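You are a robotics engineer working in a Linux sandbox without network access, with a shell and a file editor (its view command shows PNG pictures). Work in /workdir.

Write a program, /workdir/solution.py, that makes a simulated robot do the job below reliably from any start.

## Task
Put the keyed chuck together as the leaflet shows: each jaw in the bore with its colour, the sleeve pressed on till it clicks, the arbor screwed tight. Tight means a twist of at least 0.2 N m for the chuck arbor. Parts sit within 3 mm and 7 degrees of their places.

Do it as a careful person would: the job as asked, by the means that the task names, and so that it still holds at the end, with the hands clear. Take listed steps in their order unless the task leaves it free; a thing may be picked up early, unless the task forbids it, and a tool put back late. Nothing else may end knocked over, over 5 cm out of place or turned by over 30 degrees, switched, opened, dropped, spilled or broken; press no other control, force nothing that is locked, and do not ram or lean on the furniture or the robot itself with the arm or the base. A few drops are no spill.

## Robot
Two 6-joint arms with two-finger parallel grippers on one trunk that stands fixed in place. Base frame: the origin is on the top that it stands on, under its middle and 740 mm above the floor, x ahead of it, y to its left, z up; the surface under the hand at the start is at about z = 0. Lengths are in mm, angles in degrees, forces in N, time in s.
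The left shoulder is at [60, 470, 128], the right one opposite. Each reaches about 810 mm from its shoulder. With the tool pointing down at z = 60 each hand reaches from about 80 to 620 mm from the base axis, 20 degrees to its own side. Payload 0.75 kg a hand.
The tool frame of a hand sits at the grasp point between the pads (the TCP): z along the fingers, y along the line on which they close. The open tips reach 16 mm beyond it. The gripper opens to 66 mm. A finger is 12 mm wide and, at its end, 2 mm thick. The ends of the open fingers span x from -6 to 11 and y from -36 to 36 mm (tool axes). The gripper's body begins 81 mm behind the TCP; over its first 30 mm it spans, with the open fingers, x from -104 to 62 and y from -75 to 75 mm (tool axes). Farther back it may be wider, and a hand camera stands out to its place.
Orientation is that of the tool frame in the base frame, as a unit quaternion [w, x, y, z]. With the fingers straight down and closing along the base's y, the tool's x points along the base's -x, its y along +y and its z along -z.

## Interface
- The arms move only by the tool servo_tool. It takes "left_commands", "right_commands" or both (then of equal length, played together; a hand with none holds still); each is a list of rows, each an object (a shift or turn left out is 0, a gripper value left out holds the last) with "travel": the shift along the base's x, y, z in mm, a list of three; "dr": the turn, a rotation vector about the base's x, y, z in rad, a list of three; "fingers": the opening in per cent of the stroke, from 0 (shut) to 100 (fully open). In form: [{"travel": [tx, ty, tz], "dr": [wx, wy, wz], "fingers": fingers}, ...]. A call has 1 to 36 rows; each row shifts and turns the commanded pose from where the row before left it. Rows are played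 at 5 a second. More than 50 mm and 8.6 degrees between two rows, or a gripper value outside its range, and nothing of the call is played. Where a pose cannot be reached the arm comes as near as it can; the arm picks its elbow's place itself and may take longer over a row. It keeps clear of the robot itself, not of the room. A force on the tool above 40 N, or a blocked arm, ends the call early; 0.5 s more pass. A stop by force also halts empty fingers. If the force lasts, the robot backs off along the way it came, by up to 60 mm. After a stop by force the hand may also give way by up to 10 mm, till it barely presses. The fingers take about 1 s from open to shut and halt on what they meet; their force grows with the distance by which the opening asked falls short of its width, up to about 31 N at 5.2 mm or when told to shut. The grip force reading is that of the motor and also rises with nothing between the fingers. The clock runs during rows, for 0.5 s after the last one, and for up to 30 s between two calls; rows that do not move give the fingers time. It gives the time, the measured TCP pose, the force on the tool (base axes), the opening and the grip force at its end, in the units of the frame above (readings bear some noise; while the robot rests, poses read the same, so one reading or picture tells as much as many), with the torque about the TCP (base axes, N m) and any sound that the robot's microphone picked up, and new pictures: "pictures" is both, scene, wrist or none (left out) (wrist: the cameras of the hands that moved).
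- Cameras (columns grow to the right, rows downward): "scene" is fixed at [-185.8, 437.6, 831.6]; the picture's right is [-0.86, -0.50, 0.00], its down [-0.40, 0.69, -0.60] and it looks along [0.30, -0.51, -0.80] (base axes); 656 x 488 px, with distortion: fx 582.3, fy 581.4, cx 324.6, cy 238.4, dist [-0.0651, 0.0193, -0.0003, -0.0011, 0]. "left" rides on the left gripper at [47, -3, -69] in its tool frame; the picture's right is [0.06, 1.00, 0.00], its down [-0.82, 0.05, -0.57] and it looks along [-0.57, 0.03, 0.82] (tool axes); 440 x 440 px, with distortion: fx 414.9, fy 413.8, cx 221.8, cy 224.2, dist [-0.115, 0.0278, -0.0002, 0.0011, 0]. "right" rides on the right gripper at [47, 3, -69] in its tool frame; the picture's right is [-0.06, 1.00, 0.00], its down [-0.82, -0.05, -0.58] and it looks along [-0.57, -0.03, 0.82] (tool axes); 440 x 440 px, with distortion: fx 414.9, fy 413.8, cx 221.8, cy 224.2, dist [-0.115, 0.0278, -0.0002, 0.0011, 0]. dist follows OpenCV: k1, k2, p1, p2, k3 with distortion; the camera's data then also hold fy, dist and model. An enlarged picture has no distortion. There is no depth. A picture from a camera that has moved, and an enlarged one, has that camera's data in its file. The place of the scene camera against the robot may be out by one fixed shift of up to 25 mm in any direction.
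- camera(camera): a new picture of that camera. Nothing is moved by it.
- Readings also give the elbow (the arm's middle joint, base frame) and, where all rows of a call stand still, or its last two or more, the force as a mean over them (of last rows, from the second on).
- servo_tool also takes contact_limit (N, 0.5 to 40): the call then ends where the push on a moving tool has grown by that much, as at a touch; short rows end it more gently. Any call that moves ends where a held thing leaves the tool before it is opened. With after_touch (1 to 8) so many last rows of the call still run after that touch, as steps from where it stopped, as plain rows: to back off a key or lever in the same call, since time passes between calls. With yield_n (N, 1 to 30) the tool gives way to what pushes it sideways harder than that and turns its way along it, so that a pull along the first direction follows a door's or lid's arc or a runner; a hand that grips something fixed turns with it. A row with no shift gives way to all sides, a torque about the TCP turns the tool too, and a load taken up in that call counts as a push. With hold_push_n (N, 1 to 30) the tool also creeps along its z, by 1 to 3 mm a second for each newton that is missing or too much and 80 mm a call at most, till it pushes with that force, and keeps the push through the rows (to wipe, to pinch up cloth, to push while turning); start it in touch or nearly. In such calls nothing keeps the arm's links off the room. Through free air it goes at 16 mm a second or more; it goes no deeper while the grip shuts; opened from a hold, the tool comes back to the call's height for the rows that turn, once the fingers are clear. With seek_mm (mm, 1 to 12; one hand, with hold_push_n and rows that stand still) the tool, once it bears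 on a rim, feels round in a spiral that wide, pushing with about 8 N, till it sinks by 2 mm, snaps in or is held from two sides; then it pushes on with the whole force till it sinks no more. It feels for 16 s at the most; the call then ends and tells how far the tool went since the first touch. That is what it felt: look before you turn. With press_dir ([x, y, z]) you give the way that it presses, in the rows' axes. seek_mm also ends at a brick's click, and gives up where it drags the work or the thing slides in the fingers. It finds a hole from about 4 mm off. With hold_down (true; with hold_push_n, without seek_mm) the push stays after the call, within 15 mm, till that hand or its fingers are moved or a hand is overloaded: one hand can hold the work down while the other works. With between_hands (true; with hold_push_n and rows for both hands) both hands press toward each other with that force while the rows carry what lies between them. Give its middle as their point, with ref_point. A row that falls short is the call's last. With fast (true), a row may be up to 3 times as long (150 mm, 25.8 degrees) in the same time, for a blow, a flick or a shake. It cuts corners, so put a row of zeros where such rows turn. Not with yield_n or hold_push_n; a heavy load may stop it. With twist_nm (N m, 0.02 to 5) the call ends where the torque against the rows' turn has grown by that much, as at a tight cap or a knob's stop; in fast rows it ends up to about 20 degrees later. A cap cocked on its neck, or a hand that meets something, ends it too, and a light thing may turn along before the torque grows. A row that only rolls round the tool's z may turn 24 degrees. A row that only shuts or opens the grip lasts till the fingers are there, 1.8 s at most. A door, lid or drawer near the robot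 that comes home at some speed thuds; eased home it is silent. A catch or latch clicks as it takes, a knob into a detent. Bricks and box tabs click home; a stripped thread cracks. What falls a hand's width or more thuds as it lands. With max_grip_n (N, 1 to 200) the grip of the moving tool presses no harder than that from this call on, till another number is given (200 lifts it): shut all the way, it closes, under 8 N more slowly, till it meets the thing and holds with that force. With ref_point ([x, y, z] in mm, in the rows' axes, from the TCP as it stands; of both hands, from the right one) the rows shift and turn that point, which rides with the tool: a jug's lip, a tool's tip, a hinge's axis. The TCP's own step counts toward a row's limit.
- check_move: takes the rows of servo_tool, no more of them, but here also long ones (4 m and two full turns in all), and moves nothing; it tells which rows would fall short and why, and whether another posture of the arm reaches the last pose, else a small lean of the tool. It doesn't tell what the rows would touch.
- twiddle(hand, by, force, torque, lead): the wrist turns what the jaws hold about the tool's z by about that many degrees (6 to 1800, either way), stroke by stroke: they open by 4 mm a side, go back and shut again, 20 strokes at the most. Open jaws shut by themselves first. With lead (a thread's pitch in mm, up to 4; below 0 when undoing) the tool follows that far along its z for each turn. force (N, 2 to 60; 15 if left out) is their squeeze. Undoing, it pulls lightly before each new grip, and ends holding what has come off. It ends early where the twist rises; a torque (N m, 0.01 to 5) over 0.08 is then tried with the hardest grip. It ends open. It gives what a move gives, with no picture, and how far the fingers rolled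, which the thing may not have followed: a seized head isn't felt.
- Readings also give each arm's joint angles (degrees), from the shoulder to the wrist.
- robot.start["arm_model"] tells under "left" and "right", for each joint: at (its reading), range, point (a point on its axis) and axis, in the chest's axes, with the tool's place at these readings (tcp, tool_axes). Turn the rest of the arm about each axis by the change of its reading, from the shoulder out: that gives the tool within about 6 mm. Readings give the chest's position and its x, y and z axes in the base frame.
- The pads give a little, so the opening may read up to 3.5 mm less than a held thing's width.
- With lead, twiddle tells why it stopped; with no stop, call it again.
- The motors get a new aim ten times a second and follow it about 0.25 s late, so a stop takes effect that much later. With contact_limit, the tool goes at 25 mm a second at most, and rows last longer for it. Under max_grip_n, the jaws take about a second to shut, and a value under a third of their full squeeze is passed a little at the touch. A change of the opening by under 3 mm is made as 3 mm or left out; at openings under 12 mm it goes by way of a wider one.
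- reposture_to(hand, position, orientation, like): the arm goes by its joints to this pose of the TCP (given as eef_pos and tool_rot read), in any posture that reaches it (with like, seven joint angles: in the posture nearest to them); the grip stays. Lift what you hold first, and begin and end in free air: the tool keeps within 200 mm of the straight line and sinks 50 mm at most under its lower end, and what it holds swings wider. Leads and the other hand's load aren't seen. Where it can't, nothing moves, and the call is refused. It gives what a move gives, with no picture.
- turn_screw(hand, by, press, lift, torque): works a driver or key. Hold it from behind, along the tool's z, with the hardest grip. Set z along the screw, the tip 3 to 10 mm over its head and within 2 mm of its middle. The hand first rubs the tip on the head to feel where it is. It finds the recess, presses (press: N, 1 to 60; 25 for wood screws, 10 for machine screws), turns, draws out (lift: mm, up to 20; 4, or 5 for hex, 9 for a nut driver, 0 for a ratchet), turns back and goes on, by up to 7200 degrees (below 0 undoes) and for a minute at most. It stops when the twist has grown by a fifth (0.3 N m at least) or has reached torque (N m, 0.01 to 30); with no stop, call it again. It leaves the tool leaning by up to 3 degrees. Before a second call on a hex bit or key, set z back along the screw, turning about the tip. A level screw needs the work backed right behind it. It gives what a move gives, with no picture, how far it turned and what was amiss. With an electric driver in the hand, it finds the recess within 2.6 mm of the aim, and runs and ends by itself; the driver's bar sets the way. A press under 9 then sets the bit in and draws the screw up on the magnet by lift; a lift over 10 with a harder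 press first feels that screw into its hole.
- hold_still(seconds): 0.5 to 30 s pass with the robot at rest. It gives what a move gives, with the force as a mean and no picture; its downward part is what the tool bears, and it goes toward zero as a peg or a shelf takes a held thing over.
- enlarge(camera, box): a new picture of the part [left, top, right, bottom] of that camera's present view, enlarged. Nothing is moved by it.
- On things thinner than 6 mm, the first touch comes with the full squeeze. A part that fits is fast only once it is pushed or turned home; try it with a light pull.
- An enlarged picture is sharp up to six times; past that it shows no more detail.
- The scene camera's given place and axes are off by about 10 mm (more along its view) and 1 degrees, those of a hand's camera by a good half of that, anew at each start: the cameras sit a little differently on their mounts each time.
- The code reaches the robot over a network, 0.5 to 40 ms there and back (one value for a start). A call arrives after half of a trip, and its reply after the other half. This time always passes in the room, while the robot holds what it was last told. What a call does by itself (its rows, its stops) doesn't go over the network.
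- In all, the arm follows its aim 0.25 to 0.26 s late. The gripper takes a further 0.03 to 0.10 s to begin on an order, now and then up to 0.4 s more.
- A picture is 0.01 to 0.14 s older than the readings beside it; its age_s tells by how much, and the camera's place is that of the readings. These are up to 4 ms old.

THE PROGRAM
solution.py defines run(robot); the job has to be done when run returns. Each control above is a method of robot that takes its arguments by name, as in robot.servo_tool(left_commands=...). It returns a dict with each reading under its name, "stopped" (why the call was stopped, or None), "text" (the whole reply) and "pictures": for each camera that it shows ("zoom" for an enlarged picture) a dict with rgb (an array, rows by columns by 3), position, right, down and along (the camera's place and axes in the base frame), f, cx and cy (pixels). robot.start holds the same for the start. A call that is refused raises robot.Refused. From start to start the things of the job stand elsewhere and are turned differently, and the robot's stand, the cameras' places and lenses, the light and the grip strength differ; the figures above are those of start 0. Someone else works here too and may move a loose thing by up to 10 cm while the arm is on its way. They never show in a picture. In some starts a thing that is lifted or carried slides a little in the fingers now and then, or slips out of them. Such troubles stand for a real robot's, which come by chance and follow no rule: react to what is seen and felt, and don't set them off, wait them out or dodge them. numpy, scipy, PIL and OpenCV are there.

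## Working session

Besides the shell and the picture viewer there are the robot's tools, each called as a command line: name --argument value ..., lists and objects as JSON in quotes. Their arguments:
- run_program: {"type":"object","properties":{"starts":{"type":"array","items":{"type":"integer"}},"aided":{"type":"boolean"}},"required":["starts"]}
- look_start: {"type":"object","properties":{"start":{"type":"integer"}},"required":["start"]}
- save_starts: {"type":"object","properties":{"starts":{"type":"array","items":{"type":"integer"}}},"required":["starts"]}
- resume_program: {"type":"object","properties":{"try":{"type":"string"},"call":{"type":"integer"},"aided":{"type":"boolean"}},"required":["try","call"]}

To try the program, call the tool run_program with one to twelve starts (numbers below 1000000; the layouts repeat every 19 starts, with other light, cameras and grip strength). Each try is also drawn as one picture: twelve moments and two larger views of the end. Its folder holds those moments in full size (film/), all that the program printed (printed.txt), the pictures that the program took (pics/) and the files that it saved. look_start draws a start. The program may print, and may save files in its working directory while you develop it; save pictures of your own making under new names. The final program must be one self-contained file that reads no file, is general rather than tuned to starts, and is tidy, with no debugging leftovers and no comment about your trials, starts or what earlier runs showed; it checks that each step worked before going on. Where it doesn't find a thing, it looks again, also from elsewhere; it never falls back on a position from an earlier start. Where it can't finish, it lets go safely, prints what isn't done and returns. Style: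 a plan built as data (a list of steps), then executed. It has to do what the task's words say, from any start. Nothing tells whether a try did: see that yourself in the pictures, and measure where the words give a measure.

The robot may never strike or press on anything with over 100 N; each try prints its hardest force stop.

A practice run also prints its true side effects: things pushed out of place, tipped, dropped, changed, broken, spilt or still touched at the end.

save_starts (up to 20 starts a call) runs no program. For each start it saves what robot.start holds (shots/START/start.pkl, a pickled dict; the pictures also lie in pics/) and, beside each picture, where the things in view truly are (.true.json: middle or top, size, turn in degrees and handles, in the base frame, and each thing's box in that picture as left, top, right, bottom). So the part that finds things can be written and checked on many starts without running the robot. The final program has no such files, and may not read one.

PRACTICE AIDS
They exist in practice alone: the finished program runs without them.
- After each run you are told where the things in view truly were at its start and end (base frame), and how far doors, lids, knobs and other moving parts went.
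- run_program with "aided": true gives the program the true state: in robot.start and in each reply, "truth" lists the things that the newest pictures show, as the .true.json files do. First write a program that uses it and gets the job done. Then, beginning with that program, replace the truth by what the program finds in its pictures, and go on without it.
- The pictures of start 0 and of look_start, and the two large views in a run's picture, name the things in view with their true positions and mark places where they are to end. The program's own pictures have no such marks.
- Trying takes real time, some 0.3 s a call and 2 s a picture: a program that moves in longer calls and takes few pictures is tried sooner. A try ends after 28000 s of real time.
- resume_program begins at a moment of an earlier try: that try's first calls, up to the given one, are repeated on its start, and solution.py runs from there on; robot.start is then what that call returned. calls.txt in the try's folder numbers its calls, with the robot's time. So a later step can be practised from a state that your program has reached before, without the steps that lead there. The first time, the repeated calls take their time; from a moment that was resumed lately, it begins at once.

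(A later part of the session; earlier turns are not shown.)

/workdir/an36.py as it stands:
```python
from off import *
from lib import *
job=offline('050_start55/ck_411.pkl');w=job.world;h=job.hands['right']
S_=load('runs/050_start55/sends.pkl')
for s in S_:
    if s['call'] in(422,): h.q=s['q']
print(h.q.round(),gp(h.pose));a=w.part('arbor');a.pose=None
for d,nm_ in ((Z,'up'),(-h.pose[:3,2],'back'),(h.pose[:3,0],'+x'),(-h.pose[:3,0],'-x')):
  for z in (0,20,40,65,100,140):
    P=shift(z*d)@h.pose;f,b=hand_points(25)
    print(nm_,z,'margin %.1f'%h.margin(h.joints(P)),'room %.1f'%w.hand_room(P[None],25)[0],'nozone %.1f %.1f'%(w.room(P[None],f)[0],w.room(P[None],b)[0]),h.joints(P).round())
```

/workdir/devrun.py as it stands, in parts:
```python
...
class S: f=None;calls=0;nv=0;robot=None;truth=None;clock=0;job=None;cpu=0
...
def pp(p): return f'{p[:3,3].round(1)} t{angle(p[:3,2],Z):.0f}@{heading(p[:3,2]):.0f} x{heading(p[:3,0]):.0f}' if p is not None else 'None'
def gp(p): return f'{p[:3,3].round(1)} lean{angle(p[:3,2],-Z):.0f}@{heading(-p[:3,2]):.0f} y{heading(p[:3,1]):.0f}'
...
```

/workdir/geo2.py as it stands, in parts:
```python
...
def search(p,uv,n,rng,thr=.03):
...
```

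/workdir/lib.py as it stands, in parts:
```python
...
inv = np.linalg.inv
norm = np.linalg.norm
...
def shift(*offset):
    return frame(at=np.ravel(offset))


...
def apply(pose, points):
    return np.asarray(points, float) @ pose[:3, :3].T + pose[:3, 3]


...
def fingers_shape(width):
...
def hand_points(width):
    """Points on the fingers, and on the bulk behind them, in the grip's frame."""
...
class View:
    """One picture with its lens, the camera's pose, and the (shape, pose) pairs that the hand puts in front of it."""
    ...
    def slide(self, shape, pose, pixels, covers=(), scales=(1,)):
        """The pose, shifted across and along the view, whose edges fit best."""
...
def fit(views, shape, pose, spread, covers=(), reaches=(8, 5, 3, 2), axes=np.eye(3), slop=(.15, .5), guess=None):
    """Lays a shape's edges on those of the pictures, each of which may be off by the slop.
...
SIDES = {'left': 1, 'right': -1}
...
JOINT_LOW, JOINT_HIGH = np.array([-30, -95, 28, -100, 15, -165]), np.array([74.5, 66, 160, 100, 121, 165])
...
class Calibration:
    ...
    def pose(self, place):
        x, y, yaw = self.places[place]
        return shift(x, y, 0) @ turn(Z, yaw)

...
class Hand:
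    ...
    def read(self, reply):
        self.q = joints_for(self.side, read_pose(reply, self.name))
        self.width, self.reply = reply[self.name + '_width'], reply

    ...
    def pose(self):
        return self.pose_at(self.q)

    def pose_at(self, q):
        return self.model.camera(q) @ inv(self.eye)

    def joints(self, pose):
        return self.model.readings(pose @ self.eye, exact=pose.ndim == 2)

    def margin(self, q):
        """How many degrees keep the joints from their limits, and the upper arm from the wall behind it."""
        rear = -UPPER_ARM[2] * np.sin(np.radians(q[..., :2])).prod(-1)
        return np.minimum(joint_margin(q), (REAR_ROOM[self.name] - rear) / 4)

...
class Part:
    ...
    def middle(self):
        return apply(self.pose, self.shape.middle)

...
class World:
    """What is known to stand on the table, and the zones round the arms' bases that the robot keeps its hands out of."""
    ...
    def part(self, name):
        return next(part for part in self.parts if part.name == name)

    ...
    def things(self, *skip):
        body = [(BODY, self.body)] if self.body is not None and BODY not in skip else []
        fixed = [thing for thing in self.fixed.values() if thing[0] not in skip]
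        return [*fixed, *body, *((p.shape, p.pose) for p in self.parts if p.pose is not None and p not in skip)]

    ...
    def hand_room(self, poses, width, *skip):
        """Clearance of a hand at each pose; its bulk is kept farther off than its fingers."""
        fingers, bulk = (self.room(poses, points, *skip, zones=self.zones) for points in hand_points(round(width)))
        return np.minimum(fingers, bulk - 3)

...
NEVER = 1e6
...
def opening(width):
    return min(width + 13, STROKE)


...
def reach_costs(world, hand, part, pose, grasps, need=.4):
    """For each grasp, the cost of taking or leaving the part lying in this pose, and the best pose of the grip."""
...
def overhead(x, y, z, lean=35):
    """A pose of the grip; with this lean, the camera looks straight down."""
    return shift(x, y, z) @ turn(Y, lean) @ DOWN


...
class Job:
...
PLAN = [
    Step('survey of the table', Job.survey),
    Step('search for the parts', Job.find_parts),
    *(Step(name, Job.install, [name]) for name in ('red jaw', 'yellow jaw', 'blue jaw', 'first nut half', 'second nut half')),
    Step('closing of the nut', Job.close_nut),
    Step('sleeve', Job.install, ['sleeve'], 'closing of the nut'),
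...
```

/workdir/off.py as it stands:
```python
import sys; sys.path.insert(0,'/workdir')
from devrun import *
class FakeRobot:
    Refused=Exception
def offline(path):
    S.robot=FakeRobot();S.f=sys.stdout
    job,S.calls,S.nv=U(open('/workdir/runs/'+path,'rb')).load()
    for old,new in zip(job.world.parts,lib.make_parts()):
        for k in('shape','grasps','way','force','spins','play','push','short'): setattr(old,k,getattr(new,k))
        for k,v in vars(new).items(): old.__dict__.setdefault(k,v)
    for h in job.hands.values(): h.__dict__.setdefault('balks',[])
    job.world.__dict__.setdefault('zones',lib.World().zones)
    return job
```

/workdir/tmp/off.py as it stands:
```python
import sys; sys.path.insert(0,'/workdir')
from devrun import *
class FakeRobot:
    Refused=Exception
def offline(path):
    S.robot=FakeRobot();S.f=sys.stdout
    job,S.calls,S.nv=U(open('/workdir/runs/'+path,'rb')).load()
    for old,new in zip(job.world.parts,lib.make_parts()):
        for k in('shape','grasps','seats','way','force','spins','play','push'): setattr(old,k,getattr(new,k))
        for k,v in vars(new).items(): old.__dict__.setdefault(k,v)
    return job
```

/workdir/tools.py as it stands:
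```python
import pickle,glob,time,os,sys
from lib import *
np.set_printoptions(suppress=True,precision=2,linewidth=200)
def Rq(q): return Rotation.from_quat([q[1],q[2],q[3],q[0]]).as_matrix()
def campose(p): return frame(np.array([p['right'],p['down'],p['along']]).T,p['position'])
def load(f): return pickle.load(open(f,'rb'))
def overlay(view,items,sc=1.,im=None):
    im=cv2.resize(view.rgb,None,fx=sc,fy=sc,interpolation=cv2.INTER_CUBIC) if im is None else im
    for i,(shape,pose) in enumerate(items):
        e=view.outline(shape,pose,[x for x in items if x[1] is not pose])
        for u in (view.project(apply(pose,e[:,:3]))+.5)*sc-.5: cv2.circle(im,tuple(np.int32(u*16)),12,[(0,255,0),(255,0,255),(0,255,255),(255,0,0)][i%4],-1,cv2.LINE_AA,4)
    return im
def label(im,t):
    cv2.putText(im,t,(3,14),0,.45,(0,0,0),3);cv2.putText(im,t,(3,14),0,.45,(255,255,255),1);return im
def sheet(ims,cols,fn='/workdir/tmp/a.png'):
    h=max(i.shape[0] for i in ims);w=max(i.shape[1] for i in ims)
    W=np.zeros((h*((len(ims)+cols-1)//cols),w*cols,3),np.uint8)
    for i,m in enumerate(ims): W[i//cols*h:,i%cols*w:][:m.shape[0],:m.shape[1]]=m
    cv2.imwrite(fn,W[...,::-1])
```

```bash
cd /workdir; cat >> an36.py <<'E'
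print(pp(w.fixed['leaflet'][1]))
goal=overhead(210,-410,260,10);print('park',w.hand_room(goal[None],25),h.joints(goal).round())
def near(pose): return np.clip(h.joints(pose),JOINT_LOW,JOINT_HIGH)
for via in ([],[overhead(180,-180,270,20)]):
  for lift in (0,50,105,140,180):
    ends=[h.pose,goal];floor=min(p[2,3] for p in ends)+lift
    lifted=[shift(0,0,max(floor-p[2,3],lift/3))@p for p in ends if lift]
    c=[h.q,*map(near,lifted[:1]+via+lifted[1:]),h.joints(goal)]
    out=[]
    for a_,b_ in zip(c,c[1:]):
        path=np.linspace(a_,b_,12);P=np.array([h.pose_at(q) for q in path]);out.append((w.hand_room(P,25).min().round(),h.margin(path).min().round()))
    print(len(via),lift,out)
E
python an36.py | tail -12; grep -n "^\[42[1-9]" runs/050_start55/out.txt | cut -c1-150
```

```text
[363.  -93.8  -1.9] t0@-40 x-96
park [22.] [ 16. -31. 113.   7. 108.  17.]
0 0 [(np.float64(4.0), np.float64(13.0))]
0 50 [(np.float64(12.0), np.float64(17.0)), (np.float64(10.0), np.float64(10.0)), (np.float64(22.0), np.float64(10.0))]
0 105 [(np.float64(12.0), np.float64(17.0)), (np.float64(17.0), np.float64(7.0)), (np.float64(22.0), np.float64(7.0))]
0 140 [(np.float64(12.0), np.float64(12.0)), (np.float64(22.0), np.float64(5.0)), (np.float64(22.0), np.float64(5.0))]
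0 180 [(np.float64(10.0), np.float64(5.0)), (np.float64(22.0), np.float64(2.0)), (np.float64(22.0), np.float64(2.0))]
1 0 [(np.float64(-45.0), np.float64(15.0)), (np.float64(22.0), np.float64(13.0))]
1 50 [(np.float64(12.0), np.float64(17.0)), (np.float64(-22.0), np.float64(15.0)), (np.float64(22.0), np.float64(10.0)), (np.float64(22.0), np.float64(10.0))]
1 105 [(np.float64(12.0), np.float64(17.0)), (np.float64(2.0), np.float64(15.0)), (np.float64(22.0), np.float64(7.0)), (np.float64(22.0), np.float64(7.0))]
1 140 [(np.float64(12.0), np.float64(12.0)), (np.float64(17.0), np.float64(12.0)), (np.float64(22.0), np.float64(5.0)), (np.float64(22.0), np.float64(5.0))]
1 180 [(np.float64(10.0), np.float64(5.0)), (np.float64(22.0), np.float64(5.0)), (np.float64(22.0), np.float64(2.0)), (np.float64(22.0), np.float64(2.0))]
1221:[421 870s]    squeezed 24.30 33.10 [ 155.9 -358.9   23.4] lean45@-15 y75 q [ 16.   6. 143.  27.  74.  15.]
1222:[423 872s]    fit fit_hold ARBOR v[131] sh0.69 p0.98 n175 d[ 0.5 -0.2 -0.6] r[0.  0.1 0. ]
1223:[423 872s]    fit fit_hold ARBOR v[131] sh0.69 p0.98 n175 d[-0.  -0.1 -0.1] r[0.  0.1 0. ]
1224:[423 872s]    fit fit_hold ARBOR v[131] sh0.69 p0.98 n175 d[-0.2 -0.1 -1.3] r[0.  0.1 0. ]
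1225:[423 872s]    fit fit_hold ARBOR v[131] sh0.69 p0.98 n175 d[-0.2 -0.1 -0.5] r[-1.  -3.7  0. ]
1226:[423 872s]    fit fit_hold ARBOR v[131] sh0.69 p0.98 n175 d[ 0.7 -0.3  1.4] r[-1.  -3.7  0. ]
1227:[423 872s]    fit fit_hold ARBOR v[131] sh0.69 p0.98 n175 d[-0.3 -0.1  0.7] r[1.  3.8 0. ]
1228:[423 872s]    fit fit_hold ARBOR v[131] sh0.69 p0.98 n175 d[-0.7  0.1 -1.5] r[1. 4. 0.]
1229:[423 872s]    fit fit_hold ARBOR v[131] sh0.42 p0.99 n186 d[ 0.8 -0.3  2.1] r[-0.4 -1.6  0. ]
1230:[423 872s]    fit fit_hold ARBOR v[131] sh0.42 p0.98 n186 d[ 0.3 -0.2  1.9] r[0.6 2.2 0. ]
1231:[423 872s]    fit fit_hold ARBOR v[131] sh0.40 p0.99 n186 d[0.4 0.  1.3] r[-0.3 -1.3  0.1]
1232:[423 872s]    fit fit_hold ARBOR v[131] sh0.47 p0.98 n175 d[-0.  -0.2  0.5] r[-0.2 -0.9 -0. ]
1233:[423 872s]    fit fit_hold ARBOR v[131] sh0.46 p0.99 n179 d[-0.1 -0.2 -0.4] r[0.1 0.4 0. ]
1234:[423 872s]    fit fit_hold ARBOR v[131] sh0.49 p0.98 n173 d[ 0.2 -0.3 -0.7] r[-1.3 -4.9 -0.1]
1235:[423 872s]    fit fit_hold ARBOR v[131] sh0.70 p0.98 n175 d[-0. -0. -0.] r[0. 0. 0.]
1236:[423 872s] lower right arbor cpu231
1237:[423 872s] draw_back right cpu231
1238:[423 872s] TROUBLE no free way for the right arm
1239:[423 872s] recover cpu233
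1240:[425 878s] draw_back right cpu233
1241:[425 878s] put_away right cpu233
1242:[425 878s] set_down right  cpu233
1243:[425 878s] TROUBLE no free way for the right arm
1244:[425 878s] set_down right  cpu235
1245:[425 878s] TROUBLE no free way for the right arm
1246:[425 878s] recover cpu237
1247:[427 883s] draw_back right cpu237
1248:[427 883s] put_away right cpu237
1249:[427 883s] set_down right  cpu237
1250:[427 883s] TROUBLE no free way for the right arm
1251:[427 883s] set_down right  cpu238
1252:[427 883s] TROUBLE no free way for the right arm
1253:[427 883s] recover cpu240
1254:[429 888s] draw_back right cpu240
1255:[429 888s] put_away right cpu240
1256:[429 888s] set_down right  cpu240
1257:[429 888s] TROUBLE no free way for the right arm
1258:[429 888s] set_down right  cpu241
1259:[429 888s] TROUBLE no free way for the right arm
```

```bash
cd /workdir; cat > an37.py <<'E'
from tools import *
import lib
from lib import *
D=load('tmp/probe.pkl');f,b=hand_points(40)
ok=np.array([h is None for n,P,h in D]);Ps=np.array([shift(-60,-470*SIDES[n],0)@P for n,P,h in D])
def rz(pts):
    w=np.einsum('nij,kj->nki',Ps[:,:3,:3],pts)+Ps[:,None,:3,3];return np.hypot(w[...,0],w[...,1]),w[...,2]
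res=[]
W=World();W.zones=[];phys=np.array([W.hand_room(P[None],40)[0] for n,P,h in D])>.4
(rf,zf),(rb,zb)=rz(f),rz(b)
for zc in range(0,101,10):
  df=np.hypot(rf,zf-zc).min(1);db=np.hypot(rb,zb-zc).min(1)
  for R in range(90,150,3):
   for Rb in range(R-30,R+31,3):
    free=(df>R)&(db>Rb)&phys
    res.append((1.5*(free&~ok).sum()+(~free&ok).sum(),(free&~ok).sum(),(~free&ok).sum(),zc,R,Rb))
for r in sorted(res)[:5]: print(*r)
for r in sorted(x for x in res if x[5]==x[4]+3)[:3]: print(*r)
E
python an37.py
```

```text
85.0 10 70 50 132 102
86.0 10 71 30 135 111
87.5 3 83 40 135 108
87.5 5 80 50 132 105
87.5 7 77 40 135 105
122.5 31 76 0 132 135
130.5 39 72 10 126 129
133.5 21 102 0 135 138
```

```bash
cd /workdir; awk '/STEP first nut/{f=1} f' runs/050_start38/out.txt | grep "MOVE\|TROUBLE\|!!\|squeezed\|settle\|STEP\|found\|ASTRAY\|nut yaw" | cut -c1-200 | head -40; python - <<'E'
from tools import *
import lib
for n in sorted(glob.glob('runs/050_start38/v*.pkl'))[::6]:
    v=load(n)
    print(n[-8:],v['call'],[(t['name'][:9],t['centre'],t['yaw'],t.get('tilt')) for t in v['truth'] if 'half' in t['name'] or 'jaw board' in t['name']])
E
```

```text
[171 376s] STEP first nut half real472
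[171 376s]    nut yaw 30.00
[175 385s]    found HALF 0.76 [224. 328.  11.] t25;
[175 385s]    found HALF 0.76 [224. 328.  11.] t25;
[175 385s]    MOVE 9.0 left [234.3 324.6  27.6] lean22@16 y38 w 49 rest None from [232.  317.1  10.1] t25@75 x133
[179 399s]    settle [ 0.6 -0.9  1.1] -> [ 0.6 -0.9  1.1] 0.3deg in 0
[188 412s]    settle [-2.3 -1.  -2.9] -> [-1.  -0.2 -1.2] 1.4deg in 8
[189 413s]    squeezed 46.80 10.20 [231.2 318.5  26.1] lean23@10 y39 q [ 29.   3. 133.  17.  63. -34.]
[191 415s] TROUBLE the first nut half cannot be fitted as it is held
[195 424s]    settle [-0.1  1.1 -1.2] -> [ 0.1 -0.8  1.6] 0.4deg in 1
[201 434s] STEP first nut half real522
[201 434s]    nut yaw 30.00
[206 443s]    found HALF 0.43 [209. 382.   5.] t1;
[206 443s]    found HALF 0.64 [212. 380.   4.] t0; 0.33 [198. 382.   5.] t1;
[206 443s]    MOVE 6.4 left [208.8 376.3  18.4] lean23@49 y139 w 49 rest None from [203.4 370.2  -0.1] t0@95 x49
[211 458s]    settle [ 1.6 -1.   1.4] -> [-0.7  0.4 -2.5] 0.7deg in 1
[212 460s]    settle [0.4 0.5 0.1] -> [0.4 0.5 0.1] 0.4deg in 0
[213 462s]    squeezed 47.60 9.50 [209.2 376.7  17.9] lean23@48 y139 q [  9.  -8. 150.  25.  54.  41.]
[219 475s]    settle [-0.6 -0.9  0.6] -> [-0.6 -0.9  0.6] 0.5deg in 0
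[222 480s]    settle [ 0.5  1.4 -3. ] -> [ 0.4 -0.3 -1.2] 0.2deg in 1
[227 487s]    settle [ 0.7 -0.5 -1.2] -> [0.  0.1 1.9] 0.3deg in 4
[232 495s]    settle [-0.2 -1.8  1.1] -> [-0.3  0.6  0.3] 0.4deg in 2
[240 509s]    ASTRAY first nut half 1.11 0.94 [-0.3  0.4 60.8] t1@-27 x-150 true [165.1 -16.1  13. ] y-115 t26 [-11.3  -6.4  67. ] y-149 t0
[240 509s] STEP second nut half real607
[244 522s]    found HALF 0.49 [ 48. 161.  11.] t19;
[244 522s]    found HALF 0.69 [ 47. 161.  11.] t26; 0.13 [ 56. 157.  11.] t25;
[244 522s] TROUBLE no hand can bring the second nut half to its place
[246 550s] STEP second nut half real703
[250 559s]    found HALF 0.65 [ 47. 161.  11.] t26;
[250 559s]    found HALF 0.63 [ 47. 161.  11.] t27; 0.26 [ 43. 166.   9.] t14;
[250 559s] TROUBLE no hand can bring the second nut half to its place
[252 587s] STEP second nut half real787
[256 594s]    found HALF 0.68 [ 48. 161.  12.] t26;
[256 594s]    found HALF 0.68 [ 48. 161.  12.] t26; 0.34 [ 44. 168.  11.] t26;
[256 594s] TROUBLE no hand can bring the second nut half to its place
[258 622s] STEP second nut half real871
[262 630s]    found HALF 0.68 [ 47. 161.  12.] t26;
[262 630s]    found HALF 0.65 [ 47. 161.  12.] t27;
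[262 630s] TROUBLE no hand can bring the second nut half to its place
[264 657s] STEP second nut half real944
v001.pkl 4 [('split nut', [52.0, 167.0, 14.0], 13.0, 0), ('split nut', [223.0, 325.0, 11.0], 131.0, 19), ('jaw board', [155.0, 232.0, 16.0], -95.0, 0)]
v007.pkl 16 [('split nut', [52.0, 167.0, 14.0], 13.0, 0), ('split nut', [223.0, 325.0, 11.0], 131.0, 19), ('jaw board', [155.0, 232.0, 16.0], -95.0, 0)]
v013.pkl 29 [('split nut', [52.0, 167.0, 14.0], 13.0, 0), ('split nut', [223.0, 325.0, 11.0], 131.0, 19), ('jaw board', [155.0, 232.0, 16.0], -95.0, 0)]
v019.pkl 42 [('split nut', [52.0, 167.0, 14.0], 13.0, 0), ('split nut', [223.0, 325.0, 11.0], 131.0, 19), ('jaw board', [155.0, 232.0, 16.0], -95.0, 0)]
v025.pkl 56 [('split nut', [52.0, 167.0, 14.0], 13.0, 0), ('split nut', [223.0, 325.0, 11.0], 131.0, 19), ('jaw board', [155.0, 232.0, 16.0], -95.0, 0)]
v031.pkl 69 [('split nut', [52.0, 167.0, 14.0], 13.0, 0), ('split nut', [223.0, 325.0, 11.0], 131.0, 19), ('jaw board', [155.0, 232.0, 16.0], -95.0, 0)]
v037.pkl 86 [('split nut', [52.0, 167.0, 14.0], 13.0, 0), ('split nut', [222.0, 326.0, 12.0], 133.0, 24), ('jaw board', [155.0, 232.0, 16.0], -95.0, 0)]
v043.pkl 107 [('split nut', [52.0, 167.0, 14.0], 13.0, 0), ('split nut', [222.0, 326.0, 12.0], 133.0, 24), ('jaw board', [155.0, 232.0, 16.0], -95.0, 0)]
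v049.pkl 125 [('split nut', [52.0, 167.0, 14.0], 13.0, 0), ('split nut', [222.0, 326.0, 12.0], 133.0, 24), ('jaw board', [155.0, 232.0, 16.0], -95.0, 0)]
v055.pkl 145 [('split nut', [52.0, 167.0, 14.0], 13.0, 0), ('split nut', [222.0, 326.0, 12.0], 133.0, 24), ('jaw board', [155.0, 232.0, 16.0], -95.0, 0)]
v061.pkl 169 [('split nut', [52.0, 167.0, 14.0], 13.0, 0), ('split nut', [222.0, 326.0, 12.0], 133.0, 24), ('jaw board', [155.0, 232.0, 16.0], -95.0, 0)]
v067.pkl 194 [('split nut', [46.0, 162.0, 13.0], 13.0, 26), ('split nut', [211.0, 377.0, 20.0], 48.0, 2), ('jaw board', [152.0, 225.0, 16.0], -96.0, 0)]
v073.pkl 220 [('split nut', [46.0, 162.0, 13.0], 13.0, 26), ('split nut', [162.0, 13.0, 92.0], -22.0, 1), ('jaw board', [152.0, 225.0, 16.0], -96.0, 0)]
v079.pkl 244 [('split nut', [46.0, 162.0, 13.0], 13.0, 26), ('split nut', [147.0, 17.0, 67.0], -21.0, 0), ('jaw board', [152.0, 225.0, 16.0], -96.0, 0)]
v085.pkl 262 [('split nut', [46.0, 162.0, 13.0], 13.0, 26), ('split nut', [147.0, 17.0, 67.0], -21.0, 0), ('jaw board', [152.0, 225.0, 16.0], -96.0, 0)]
v091.pkl 280 [('split nut', [46.0, 162.0, 13.0], 13.0, 26), ('split nut', [147.0, 17.0, 67.0], -21.0, 0), ('jaw board', [152.0, 225.0, 16.0], -96.0, 0)]
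```

```bash
cd /workdir; cat show.py | head -30; python show.py 050_start38 63 64 65 80 81
```

```text
"show.py run n n n : views with the fits laid over; suffix z = zoom on fit, r = raw"
from tools import *
import lib,glob
run='/workdir/runs/'+sys.argv[1] if os.path.exists('/workdir/runs/'+sys.argv[1]) else glob.glob('/workdir/runs/'+sys.argv[1]+'*')[0]
F=load(run+'/fits.pkl') if os.path.exists(run+'/fits.pkl') else [];ims=[]
for a in sys.argv[2:]:
    n=int(a.rstrip('zr'));d=load(f'{run}/v{n:03d}.pkl');v=View(d['pic'],d['pose']);v.covers=[(fingers_shape(d['width']),d['grip'])]
    it={}
    for k,s,p,w in F:
        if k==n: it[s if s not in('JAW','HALF') else s+w+str((p[:3,3]/8).round())]=(jaw_shape('red') if s=='JAW' else getattr(lib,s),v.pose@p)
    it=list(it.values());sc=2.5 if 'z' in a else 1
    im=overlay(v,[] if 'r' in a else it,sc)
    if 'z' in a:
        small=sorted(it,key=lambda x:x[0].reach)
        u=v.project(apply(small[0][1],small[0][0].middle)) if it else np.array([220,220]);u=np.int32(np.clip(u*sc-220,0,440*sc-440));im=im[u[1]:u[1]+440,u[0]:u[0]+440].copy()
    ims.append(label(im,a))
sheet(ims,min(len(ims),3))
```

View /workdir/tmp/a.png

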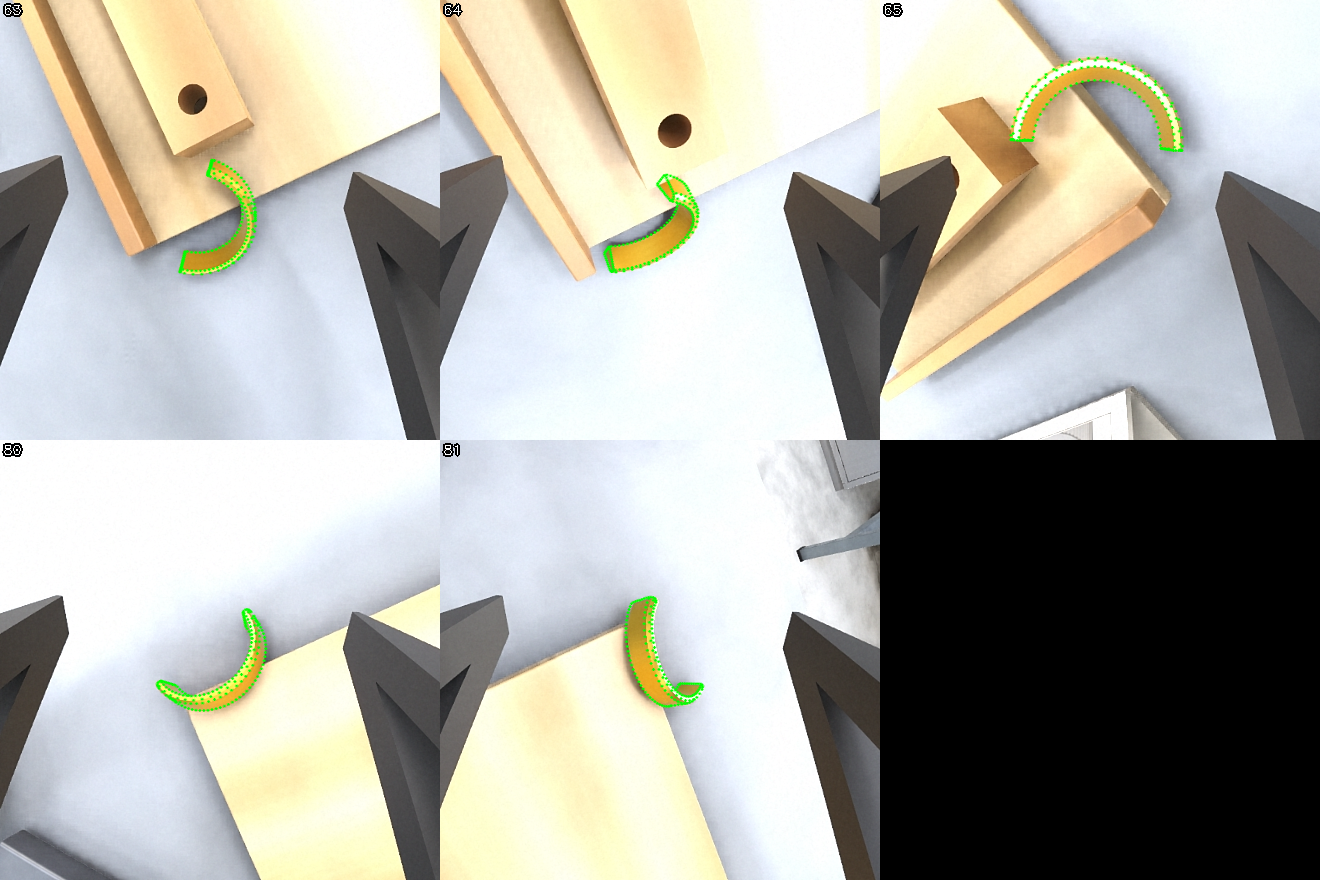

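```bash
cd /workdir; ls runs/050_start38/ck_*; cat > an38.py <<'E'
from off import *
from lib import *
job=offline('050_start38/ck_252.pkl');w=job.world;h=job.hands['left'];h.balks=[]
p=w.part('second nut half');print(pp(p.pose),pp(w.fixed['left board'][1]))
for need in (.4,-1.2,-3):
  for h in job.hands.values():
    c,g=reach_costs(w,h,p,p.pose,p.grasps,need)
    print(need,h.name,(c<NEVER/9).sum(),[(round(c[k],1),p.grasps[k].width,gp(g[k])) for k in np.argsort(c)[:3] if c[k]<NEVER/9])
h=job.hands['left']
G=p.pose@np.array([g.pose for g in p.grasps]);W=np.array([g.width for g in p.grasps])
m=h.margin(h.joints(G));ok=(m>-1.2)&(G[:,2,2]<-.4)
for wd in set(W):
    k=np.flatnonzero(ok&(W==wd))
    if len(k):
        r=w.hand_room(G[k],opening(wd),p);j=r.argmax();print(wd,len(k),r.max().round(1),gp(G[k[j]]),m[k[j]].round(1),G[k[j]][2,1].round(2))
E
python an38.py
```

```text
runs/050_start38/ck_0.pkl
runs/050_start38/ck_105.pkl
runs/050_start38/ck_138.pkl
runs/050_start38/ck_171.pkl
runs/050_start38/ck_201.pkl
runs/050_start38/ck_240.pkl
runs/050_start38/ck_246.pkl
runs/050_start38/ck_252.pkl
runs/050_start38/ck_258.pkl
runs/050_start38/ck_264.pkl
runs/050_start38/ck_270.pkl
runs/050_start38/ck_276.pkl
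runs/050_start38/ck_45.pkl
runs/050_start38/ck_71.pkl
[ 38.  158.3   2.6] t26@174 x14 [156.  232.3   0. ] t0@0 x-95
0.4 left 54 [(np.float64(1.2), 4.2, '[ 53.7 146.6  27.1] lean43@43 y-45'), (np.float64(1.2), 4.2, '[ 49.9 140.6  25.6] lean39@24 y-58'), (np.float64(1.3), 4.2, '[ 51.4 141.8  24.1] lean39@24 y-58')]
0.4 right 0 []
-1.2 left 121 [(np.float64(1.2), 4.2, '[ 53.7 146.6  27.1] lean43@43 y-45'), (np.float64(1.2), 4.2, '[ 49.9 140.6  25.6] lean39@24 y-58'), (np.float64(1.3), 4.2, '[ 51.4 141.8  24.1] lean39@24 y-58')]
-1.2 right 0 []
-3 left 202 [(np.float64(1.2), 4.2, '[ 53.7 146.6  27.1] lean43@43 y-45'), (np.float64(1.2), 4.2, '[ 49.9 140.6  25.6] lean39@24 y-58'), (np.float64(1.3), 4.2, '[ 51.4 141.8  24.1] lean39@24 y-58')]
-3 right 3 [(np.float64(7.0), 4.2, '[ 53.8 173.8  23.4] lean49@-32 y-130'), (np.float64(9.6), 4.2, '[ 54.9 172.5  21.5] lean49@-32 y-130'), (np.float64(13.3), 4.2, '[ 56.  171.2  19.7] lean49@-32 y-130')]
49.0 123 1.9 [ 42.8 159.8  19.5] lean42@6 y-88 5.2 0.07
10.0 156 -22.0 [ 56.7 134.9  18.6] lean64@-4 y-6 11.1 -0.9
3.8 96 8.5 [ 48.8 142.6  25.6] lean39@36 y-63 3.3 0.13
4.2 144 9.3 [ 51.9 144.8  28.3] lean31@42 y135 0.2 0.03
```

```bash
cd /workdir; grep -n "def ways_to_lie" -A22 src/e_find.py; grep -n "def rests" -A14 src/*.py; cat > an39.py <<'E'
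from tools import *
for d in sorted(glob.glob('runs/04[689]_*')+glob.glob('runs/050_*')+glob.glob('runs/01[278]_*')):
    last={};ev=[]
    for n in sorted(glob.glob(d+'/v*.pkl')):
        v=load(n);T=v.get('truth') or []
        for t in T:
            if 'half' in t['name']: 
                key='half';c=[x['centre'] for x in T if 'half' in x['name']]
                continue
            c=np.array(t['centre']);k=t['name']
            if k in last and np.linalg.norm((c-last[k])[:2])>8 and abs(c[2]-last[k][2])<3 and c[2]<52 : ev.append((v['call'],k,last[k].tolist(),c.tolist()))
            last[k]=c
    if ev: print(d[5:],ev[:3])
E
python an39.py | cut -c1-260
```

```text
98:def ways_to_lie(shape, ways, step):
99-    """All poses to be searched: each (up, floor) at each turn about the vertical."""
100-    return [[turn(Z, yaw) @ pose for yaw in range(0, 1 if shape.round and abs(pose[2, 2]) > .999 else 360, step)]
101-            for pose in (resting(shape, up, floor) for up, floor in ways)]
102-
103-
104-def find_part(chart, shape, groups, covers, merit, places, each, allowed=True):
105-    """Matches for a part at different places, the best first."""
106-    matches = []
107-    for guesses in chart.peaks(shape, groups, places, each, allowed):
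108-        middle = apply(guesses[0], shape.middle)
109-        around = middle + lattice(*[(-14, 14)] * 2, [0])
110-        views = sorted(chart.views, key=lambda view: norm(view.pose[:3, 3] - middle) - 50 * view.shows(around, []).sum())[:4]
111-        rough = sorted((fit(views, shape, pose, (12, 5), covers, (5, 3)) for pose in guesses), key=merit, reverse=True)
112-        matches.append(max((fit(views, shape, match.pose, (12, 5), covers, (4, 3, 2, 2)) for match in rough[:1 + each // 3]), key=merit))
113-    return sorted(matches, key=merit, reverse=True)
114-
115-
116-def rests(kind, floors):
117-    """The ways in which a kind of part comes to rest, as (up, floor)."""
118-    level, propped = {
119-        'jaw': ((0, 78, 90, 102), [(leaning(tilt), 0) for tilt in (64, 116)]),
120-        'half': ((0, 90, 180, 270), [(leaning(tilt, azimuth), 0) for tilt in (20, 38, 160) for azimuth in range(0, 360, 60)]),
src/e_find.py:116:def rests(kind, floors):
src/e_find.py-117-    """The ways in which a kind of part comes to rest, as (up, floor)."""
src/e_find.py-118-    level, propped = {
src/e_find.py-119-        'jaw': ((0, 78, 90, 102), [(leaning(tilt), 0) for tilt in (64, 116)]),
src/e_find.py-120-        'half': ((0, 90, 180, 270), [(leaning(tilt, azimuth), 0) for tilt in (20, 38, 160) for azimuth in range(0, 360, 60)]),
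src/e_find.py-121-        'sleeve': ((0, 90, 180), [(leaning(16), 0)]),
src/e_find.py-122-        'ring': ((0, 18), [(Z, 17)]),
src/e_find.py-123-        'arbor': ((0, 30, 60, 79, 90, 104), []),
src/e_find.py-124-    }[kind]
src/e_find.py-125-    return [(leaning(tilt), floor) for tilt in level for floor in floors] + propped
src/e_find.py-126-
src/e_find.py-127-
src/e_find.py-128-FLOORS = (0, 9, 20)
017_start25 [(20, 'chuck body on its stand', [132.0, 1.0, 50.0], [166.0, -31.0, 50.0]), (24, 'chuck body on its stand', [166.0, -31.0, 50.0], [177.0, -41.0, 50.0])]
046_start4 [(16, 'chuck body on its stand', [160.0, 9.0, 50.0], [238.0, -12.0, 50.0])]
046_start5 [(250, 'knurled sleeve', [139.0, -112.0, 28.0], [132.0, -116.0, 28.0])]
046_start6 [(16, 'chuck body on its stand', [132.0, 1.0, 50.0], [192.0, -40.0, 50.0])]
048_start9 [(435, 'chuck arbor', [6.0, -202.0, 13.0], [10.0, -210.0, 12.0])]
050_start46 [(20, 'chuck body on its stand', [147.0, 43.0, 50.0], [197.0, -1.0, 50.0])]
050_start51 [(569, 'chuck body on its stand', [163.0, 1.0, 50.0], [175.0, -17.0, 50.0])]
```

```bash
cd /workdir; sed -n 1,175p src/c_vision.py
```

```text
# ---------------------------------------------------------------- pictures


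def sample(image, uv):
    uv = np.asarray(uv, np.float32)
    flat = uv.reshape(-1, uv.shape[-2], 2)
    out = cv2.remap(image, flat[..., 0], flat[..., 1], cv2.INTER_LINEAR, borderMode=cv2.BORDER_REPLICATE)
    return out.reshape(uv.shape[:-1] + image.shape[2:])


def ramp(value, low, high):
    return np.clip((value - low) / (high - low), 0, 1)


def facing(tone, blur):
    """For eight directions, how clearly an edge lies across it within about `blur` pixels."""
    tone = cv2.GaussianBlur(tone, (0, 0), max(.5, blur / 4))
    gx, gy = (cv2.Sobel(tone, -1, *order) / 8 for order in ((1, 0), (0, 1)))
    xx, xy, yy = (gx * gx).sum(2), (gx * gy).sum(2), (gy * gy).sum(2)
    slopes = [np.sqrt(np.abs(xx * c * c + 2 * xy * c * s + yy * s * s))
              for c, s in np.float32([(np.cos(a), np.sin(a)) for a in np.arange(8) * np.pi / 8])]
    disc, maps = cv2.getStructuringElement(cv2.MORPH_ELLIPSE, (2 * int(blur / 2) + 1,) * 2), []
    for k, across in enumerate(slopes):
        clear = np.clip((across - 1.5 * slopes[k - 4] - .004) / (across + .02), 0, 1)
        maps.append(cv2.GaussianBlur(cv2.dilate(clear, disc), (0, 0), max(.4, blur / 3)))
    return np.array(maps) - .7 * np.mean(maps, 0)


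def direction_bins(normal):
    return np.int32(np.round(np.arctan2(normal[..., 1], normal[..., 0]) / (np.pi / 8))) % 8


class View:
    """One picture with its lens, the camera's pose, and the (shape, pose) pairs that the hand puts in front of it."""

    def __init__(self, picture, pose):
        self.rgb, self.pose, self.covers = np.asarray(picture['rgb']), pose, []
        self.size = np.array(self.rgb.shape[1::-1])
        self.focal = np.array([picture['f'], picture.get('fy', picture['f'])])
        self.centre = np.array([picture['cx'], picture['cy']])
        self.dist = np.array(picture.get('dist', [0] * 5), float)
        self.tone = cv2.GaussianBlur(np.log(self.rgb.astype(np.float32) + 25), (0, 0), .7)

    def paints(self):
        """For each paint, how much each pixel looks like it (up to 1; below 0 for a wrong colour)."""
        red, green, blue = self.tone.transpose(2, 0, 1)
        warm, gold = red - green, green - blue
        plain = (np.abs(warm) < .12) & (np.abs(gold + .03) < .14) & (self.rgb.max(2) < 245) & (green > 4.5)
        warm, gold = (chroma - np.float32(np.median(np.r_[chroma[plain], np.zeros(2000)])) for chroma in (warm, gold))
        hues = {'red': ramp(warm - np.abs(gold), .1, .28), 'yellow': ramp(gold - 1.2 * np.abs(warm - .05), .28, .48),
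                'blue': ramp(-warm - gold, .2, .36) * ramp(blue, 4.4, 4.7)}
        return {**{name: 2 * hue - sum(hues.values()) for name, hue in hues.items()},
                'grey': ramp(np.abs(warm + gold - .05), .38, .24), 'dark': ramp(green, 4.9, 4.5)}

    def facing(self):
        return facing(self.tone, 3)

    def finger_edges(self):
        fingers, grip = self.covers[0]
        return self.project(apply(grip, fingers.curves[:, :3]))

    def project(self, points):
        points = (points - self.pose[:3, 3]) @ self.pose[:3, :3]
        x = np.clip(points[..., :2] / np.maximum(points[..., 2:], 1), -1.5, 1.5)
        k1, k2, p1, p2, _ = self.dist
        a, b = x[..., :1], x[..., 1:]
        r2 = a * a + b * b
        x = x * (1 + k1 * r2 + k2 * r2 ** 2) + np.concatenate(
            [2 * p1 * a * b + p2 * (r2 + 2 * a * a), p1 * (r2 + 2 * b * b) + 2 * p2 * a * b], -1)
        return x * self.focal + self.centre

    def ray(self, uv):
        x = cv2.undistortPoints(np.reshape((uv - self.centre) / self.focal, (1, 1, 2)), np.eye(3), self.dist)
        return self.pose[:3, :3] @ unit(np.r_[x.ravel(), 1])

    def at_height(self, uv, z):
        way = self.ray(uv)
        return self.pose[:3, 3] + way * (z - self.pose[2, 3]) / min(way[2], -.05)

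    def blobs(self, paint, least, most):
        count, _, stats, centres = cv2.connectedComponentsWithStats(np.uint8(self.paints[paint] > .5))
        return [centres[k] for k in range(1, count) if least <= stats[k, cv2.CC_STAT_AREA] <= most]

    def holds(self, uv, margin=3):
        return ((uv > margin) & (uv < self.size - 1 - margin)).all(-1)

    def shows(self, points, covers):
        seen = self.holds(self.project(points)) & (points[:, 2] > -3)
        for shape, pose in [*covers, *self.covers]:
            back = inv(pose)
            seen[seen] = ~shape.hides(apply(back, points[seen]), apply(back, self.pose[:3, 3]))
        return seen

    def outline(self, shape, pose, covers=()):
        """The shape's edges that this picture should show; covers are (shape, pose) pairs that may hide it."""
        edges = shape.edges(apply(inv(pose), self.pose[:3, 3]))
        return edges[self.shows(apply(pose, edges[:, :3]), [(shape, pose), *covers])]

    def normals(self, edges, pose):
        edges = placed(pose, edges)
        uv = self.project(edges[:, :3])
        along = unit(self.project(edges[:, :3] + .01 * edges[:, 3:]) - uv)
        return uv, np.c_[-along[:, 1], along[:, 0]]

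    def nearest_edges(self, uv, normal, reach):
        """Offset along each normal to the likeliest edge within reach pixels, and that edge's contrast."""
        steps = np.arange(-reach - 1, reach + 1.01, .5)
        grid = uv[:, None] + normal[:, None] * steps[:, None]
        along = np.c_[normal[:, 1], -normal[:, 0]][:, None]
        tone = sum(sample(self.tone, grid + k * along) for k in (-2, -1, 0, 1, 2)) / 5
        slope = norm(tone[:, 2:] - tone[:, :-2], axis=2)
        a, b, c, steps = slope[:, :-2], slope[:, 1:-1], slope[:, 2:], steps[2:-2]
        merit = np.sqrt(np.minimum(b, .4)) * (b >= a) * (b >= c) * np.exp(-1.5 * (steps / reach) ** 2)
        best = np.arange(len(uv)), merit.argmax(1)
        fine = .25 * (a[best] - c[best]) / np.minimum(a[best] - 2 * b[best] + c[best], -1e-6)
        return steps[best[1]] + np.clip(fine, -.5, .5), b[best] * (merit[best] > 0)

    def pull(self, edges, pose, reach):
        """Normal equations for the step (in the shape's frame) that lays its edges on the picture's."""
        if len(edges) < 4:
            return np.zeros((6, 6)), np.zeros(6)
        uv, normal = self.normals(edges, pose)
        offset, contrast = self.nearest_edges(uv, normal, reach)
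        points = apply(pose, edges[:, :3])
        slope = np.stack([((self.project(points + .01 * axis) - uv) * normal).sum(1) / .01 for axis in pose[:3, :3].T], 1)
        jacobian = np.c_[np.cross(edges[:, :3], slope), slope]
        weight = ramp(contrast, .02, .06) / (1 + (3 * offset / reach) ** 2) / reach ** 2
        return jacobian.T * weight @ jacobian, jacobian.T * weight @ offset

    def slide(self, shape, pose, pixels, covers=(), scales=(1,)):
        """The pose, shifted across and along the view, whose edges fit best."""
        edges, eye = self.outline(shape, pose, covers), self.pose[:3, 3]
        maps = np.pad(self.facing, ((0, 0), (pixels,) * 2, (pixels,) * 2))
        sight, best = apply(pose, shape.middle) - eye, (0, pose)
        for scale in scales:
            trial = shift(sight * (scale - 1)) @ pose
            uv, normal = self.normals(edges, trial)
            inside = self.holds(uv, 0)
            score = np.zeros((2 * pixels + 1,) * 2, np.float32)
            for (u, v), k in zip(np.int32(uv[inside] + .5), direction_bins(normal[inside])):
                score += maps[k, v:v + 2 * pixels + 1, u:u + 2 * pixels + 1]
            if score.max() > best[0]:
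                move = np.array(np.unravel_index(score.argmax(), score.shape))[::-1] - pixels
                way, level = self.ray(self.project(eye + sight) + move), self.pose[:3, 2]
                best = score.max(), shift((way * (sight @ level) / (way @ level) - sight) * scale) @ trial
        return best[1]

    def agreement(self, edges, pose):
        """For each edge, how well the picture shows it just there and in that direction (0 to 1)."""
        if not len(edges):
            return np.zeros(0)
        uv, normal = self.normals(edges, pose)
        offset, contrast = self.nearest_edges(uv, normal, 3)
        there, along = uv + normal * offset[:, None], np.c_[normal[:, 1], -normal[:, 0]]
        across, lengthwise = (norm(sample(self.tone, there + way) - sample(self.tone, there - way), axis=1) for way in (normal, along))
        return ramp(contrast, .02, .05) * np.exp(-(offset / 1.4) ** 2) * ramp(lengthwise / (across + 1e-6), 1, .4)

    def painted(self, shape, pose, covers=()):
        """For each visible point of the skin, how well it has its paint."""
        marks = [np.zeros(0)]
        for paint, points in shape.skin.items():
            points = apply(pose, points)
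            points = points[self.shows(points, [(shape, pose), *covers])]
            if len(points):
                marks.append(sample(self.paints[paint], self.project(points)))
        return np.concatenate(marks)


Match = collections.namedtuple('Match', 'pose share paint count information')
```

```bash
cd /workdir; sed -n 176,225p src/c_vision.py; cat > an40.py <<'E'
from off import *
from lib import *
import re
for d in sorted(glob.glob('runs/050_*')+glob.glob('runs/049_*')):
    T=open(d+'/out.txt').read().split('\n');cks=sorted(int(re.search(r'ck_(\d+)',f)[1]) for f in glob.glob(d+'/ck_[0-9]*.pkl'));o=[]
    for ck in cks[2:]:
        job=offline(d[5:]+f'/ck_{ck}.pkl');w=job.world;n=S.nv
        step=next(s for s in PLAN if s.name not in job.done)
        if step.action is not Job.install: continue
        p=w.part(step.arguments[0])
        if p.pose is None or p.on_body is not None: continue
        views=[]
        for k in (n+1,n+2):
            v=load(f'{d}/v{k:03d}.pkl');V=View(v['pic'],v['pose']);V.covers=[(fingers_shape(v['width']),v['grip'])];views.append(V)
        shape,pose=w.fixed[('left' if p.middle()[1]>0 else 'right')+' board'];cov=w.things(shape)
        g=views[0].slide(shape,pose,36,cov)
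        ms=[fit(views,shape,pose,((.01,.01,2),(6,6,1.5)),cov,(8,5,3,2),guess=x) for x in (pose,g)];m=max(ms,key=lambda m:m.share)
        at=apply(inv(pose),p.middle());dd=apply(m.pose,at)-p.middle()
        o.append(f'{norm(dd[:2]):.1f}/{m.share:.2f}')
    print(d[5:],*o)
E
python an40.py
```

```text
def stiffness(shape, pose, spread, axes=np.eye(3)):
    """The weight matrix of a doubt (degrees, mm; one or three of each, along the axes) about a shape's middle."""
    carry = np.kron(np.eye(2), axes.T @ pose[:3, :3]) @ np.block([[np.eye(3), np.zeros((3, 3))], [np.cross(shape.middle, np.eye(3)), np.eye(3)]])
    return carry.T / np.r_[np.radians(spread[0]) * np.ones(3), spread[1] * np.ones(3)] ** 2 @ carry


def fit(views, shape, pose, spread, covers=(), reaches=(8, 5, 3, 2), axes=np.eye(3), slop=(.15, .5), guess=None):
    """Lays a shape's edges on those of the pictures, each of which may be off by the slop.

    The Match tells the share of the visible edges and of the paint that the pictures bear out.
    """
    prior, tie, believed = stiffness(shape, pose, spread, axes), stiffness(shape, pose, slop), pose
    pose, own = pose if guess is None else guess, np.zeros((len(views), 6))
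    for i, reach in enumerate(reaches):
        if i % 2 == 0:
            outlines = [view.outline(shape, pose, covers) for view in views]
        for _ in range(3):
            terms = [view.pull(edges, pose @ motion(step), reach) for view, edges, step in zip(views, outlines, own)]
            terms = [(h, g + h @ step, inv(h + tie)) for (h, g), step in zip(terms, own)]
            common = np.linalg.solve(prior + sum(tie @ soft @ h for h, _, soft in terms),
                                     sum(tie @ soft @ g for _, g, soft in terms) - prior @ step_of(inv(believed) @ pose))
            pose, own = pose @ motion(common), [soft @ (g - h @ common) for h, g, soft in terms]
    marks = np.concatenate([view.agreement(edges, pose @ motion(step)) for view, edges, step in zip(views, outlines, own)])
    paint = np.concatenate([view.painted(shape, pose @ motion(step), covers) for view, step in zip(views, own)])
    return Match(pose, marks.sum() / (len(marks) + 4), (paint.sum() + .5) / (len(paint) + 1), len(marks), sum(h for h, _, _ in terms))


class Chart:
    """The edges and paints of several pictures from above, drawn level by level on a grid over the table.

    The edges of `known` things are left out.
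    """
    BORDER, LEVEL = 60, 3

    def __init__(self, views, box, cell, known=()):
        self.views, self.cell, self.levels = views, cell, {}
        self.grid = np.stack(np.meshgrid(np.arange(box[0], box[1], cell), np.arange(box[2], box[3], cell)), -1)
        self.clear, self.kept = [], np.ones(self.grid.shape[:2], np.float32)
        for view in views:
            pixels = lattice(*[np.arange(2, view.size[0], 8)] * 2)[:, ::-1]
            far = view.pose[:3, 3] + 150 * unit(np.c_[(pixels - view.centre) / view.focal, np.ones(len(pixels))]) @ view.pose[:3, :3].T
            hidden = np.zeros(len(far), bool)
            for shape, pose in view.covers:
                hidden |= shape.hides(apply(inv(pose), far), apply(inv(pose), view.pose[:3, 3]))
            hidden = cv2.dilate(np.float32(hidden).reshape(int(np.sqrt(len(far))), -1), np.ones((3, 3)))
            clear = cv2.resize(1 - hidden, tuple(view.size))
            for shape, pose in known:
                points = apply(pose, shape.curves[:, :3])
                for top, foot in zip(*(np.int32(view.project(points - drop * Z)) for drop in (0, 9))):
049_start13 1.2/0.72 0.6/0.71 1.5/0.74 2.1/0.92 1.3/0.74 0.3/0.80 0.4/0.88 0.3/0.80
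049_start14 0.4/0.64 1.0/0.62 1.5/0.63 1.4/0.68 0.7/0.64 1.1/0.94 1.0/0.77 0.8/0.72 1.1/0.71 0.8/0.69 0.9/0.83 0.3/0.84 0.4/0.88 0.1/0.83
049_start15 0.9/0.63 0.8/0.63 0.7/0.74 0.8/0.87 0.8/0.86 0.8/0.84 0.3/0.90 0.3/0.85
049_start16 0.4/0.68 1.4/0.63 1.3/0.66 1.7/0.69 1.2/0.89 2.0/0.79 1.0/0.91 1.2/0.82
049_start17 0.5/0.69 0.6/0.67 0.2/0.68 0.5/0.71 0.7/0.94 0.3/0.87 0.5/0.96 0.3/0.86
049_start18 0.6/0.69 0.2/0.61 0.4/0.67 0.5/0.89 0.5/0.70 1.1/0.82 0.2/0.89 0.3/0.82
050_start38 0.4/0.63 0.5/0.68 1.2/0.62 1.3/0.72 1.4/0.66 6.4/0.84 6.5/0.91 6.5/0.85 6.5/0.91 6.6/0.87 6.6/0.89 6.7/0.90
050_start46 0.3/0.63 0.2/0.69 0.5/0.67 1.1/0.90 0.8/0.67 0.7/0.86 1.2/0.86 0.5/0.89
050_start50 0.6/0.71 0.8/0.63 1.2/0.66 0.2/0.86 0.4/0.92 0.5/0.87 0.2/0.92 0.4/0.87
050_start51 0.3/0.69 0.5/0.70 0.8/0.71 1.4/0.86 0.6/0.85 0.7/0.84 0.1/0.90 0.2/0.79
050_start52 2.3/0.63 1.5/0.62 0.5/0.69 1.3/0.70 0.3/0.94 0.7/0.85 0.4/0.87 0.6/0.85
050_start55 0.7/0.66 0.5/0.63 1.0/0.69 0.8/0.70 1.4/0.87 1.0/0.88 0.7/0.90 1.3/0.86 1.2/0.83 0.8/0.86 1.2/0.87 0.6/0.91 1.1/0.84 1.0/0.84
050_start56 0.5/0.69 0.5/0.60 0.7/0.66 0.4/0.90 0.1/0.73 0.4/0.85 0.1/0.90 0.2/0.86
050_start57 0.6/0.62 1.0/0.67 0.9/0.65 1.9/0.71 3.4/0.89 0.7/0.87 0.8/0.88 0.6/0.83
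```

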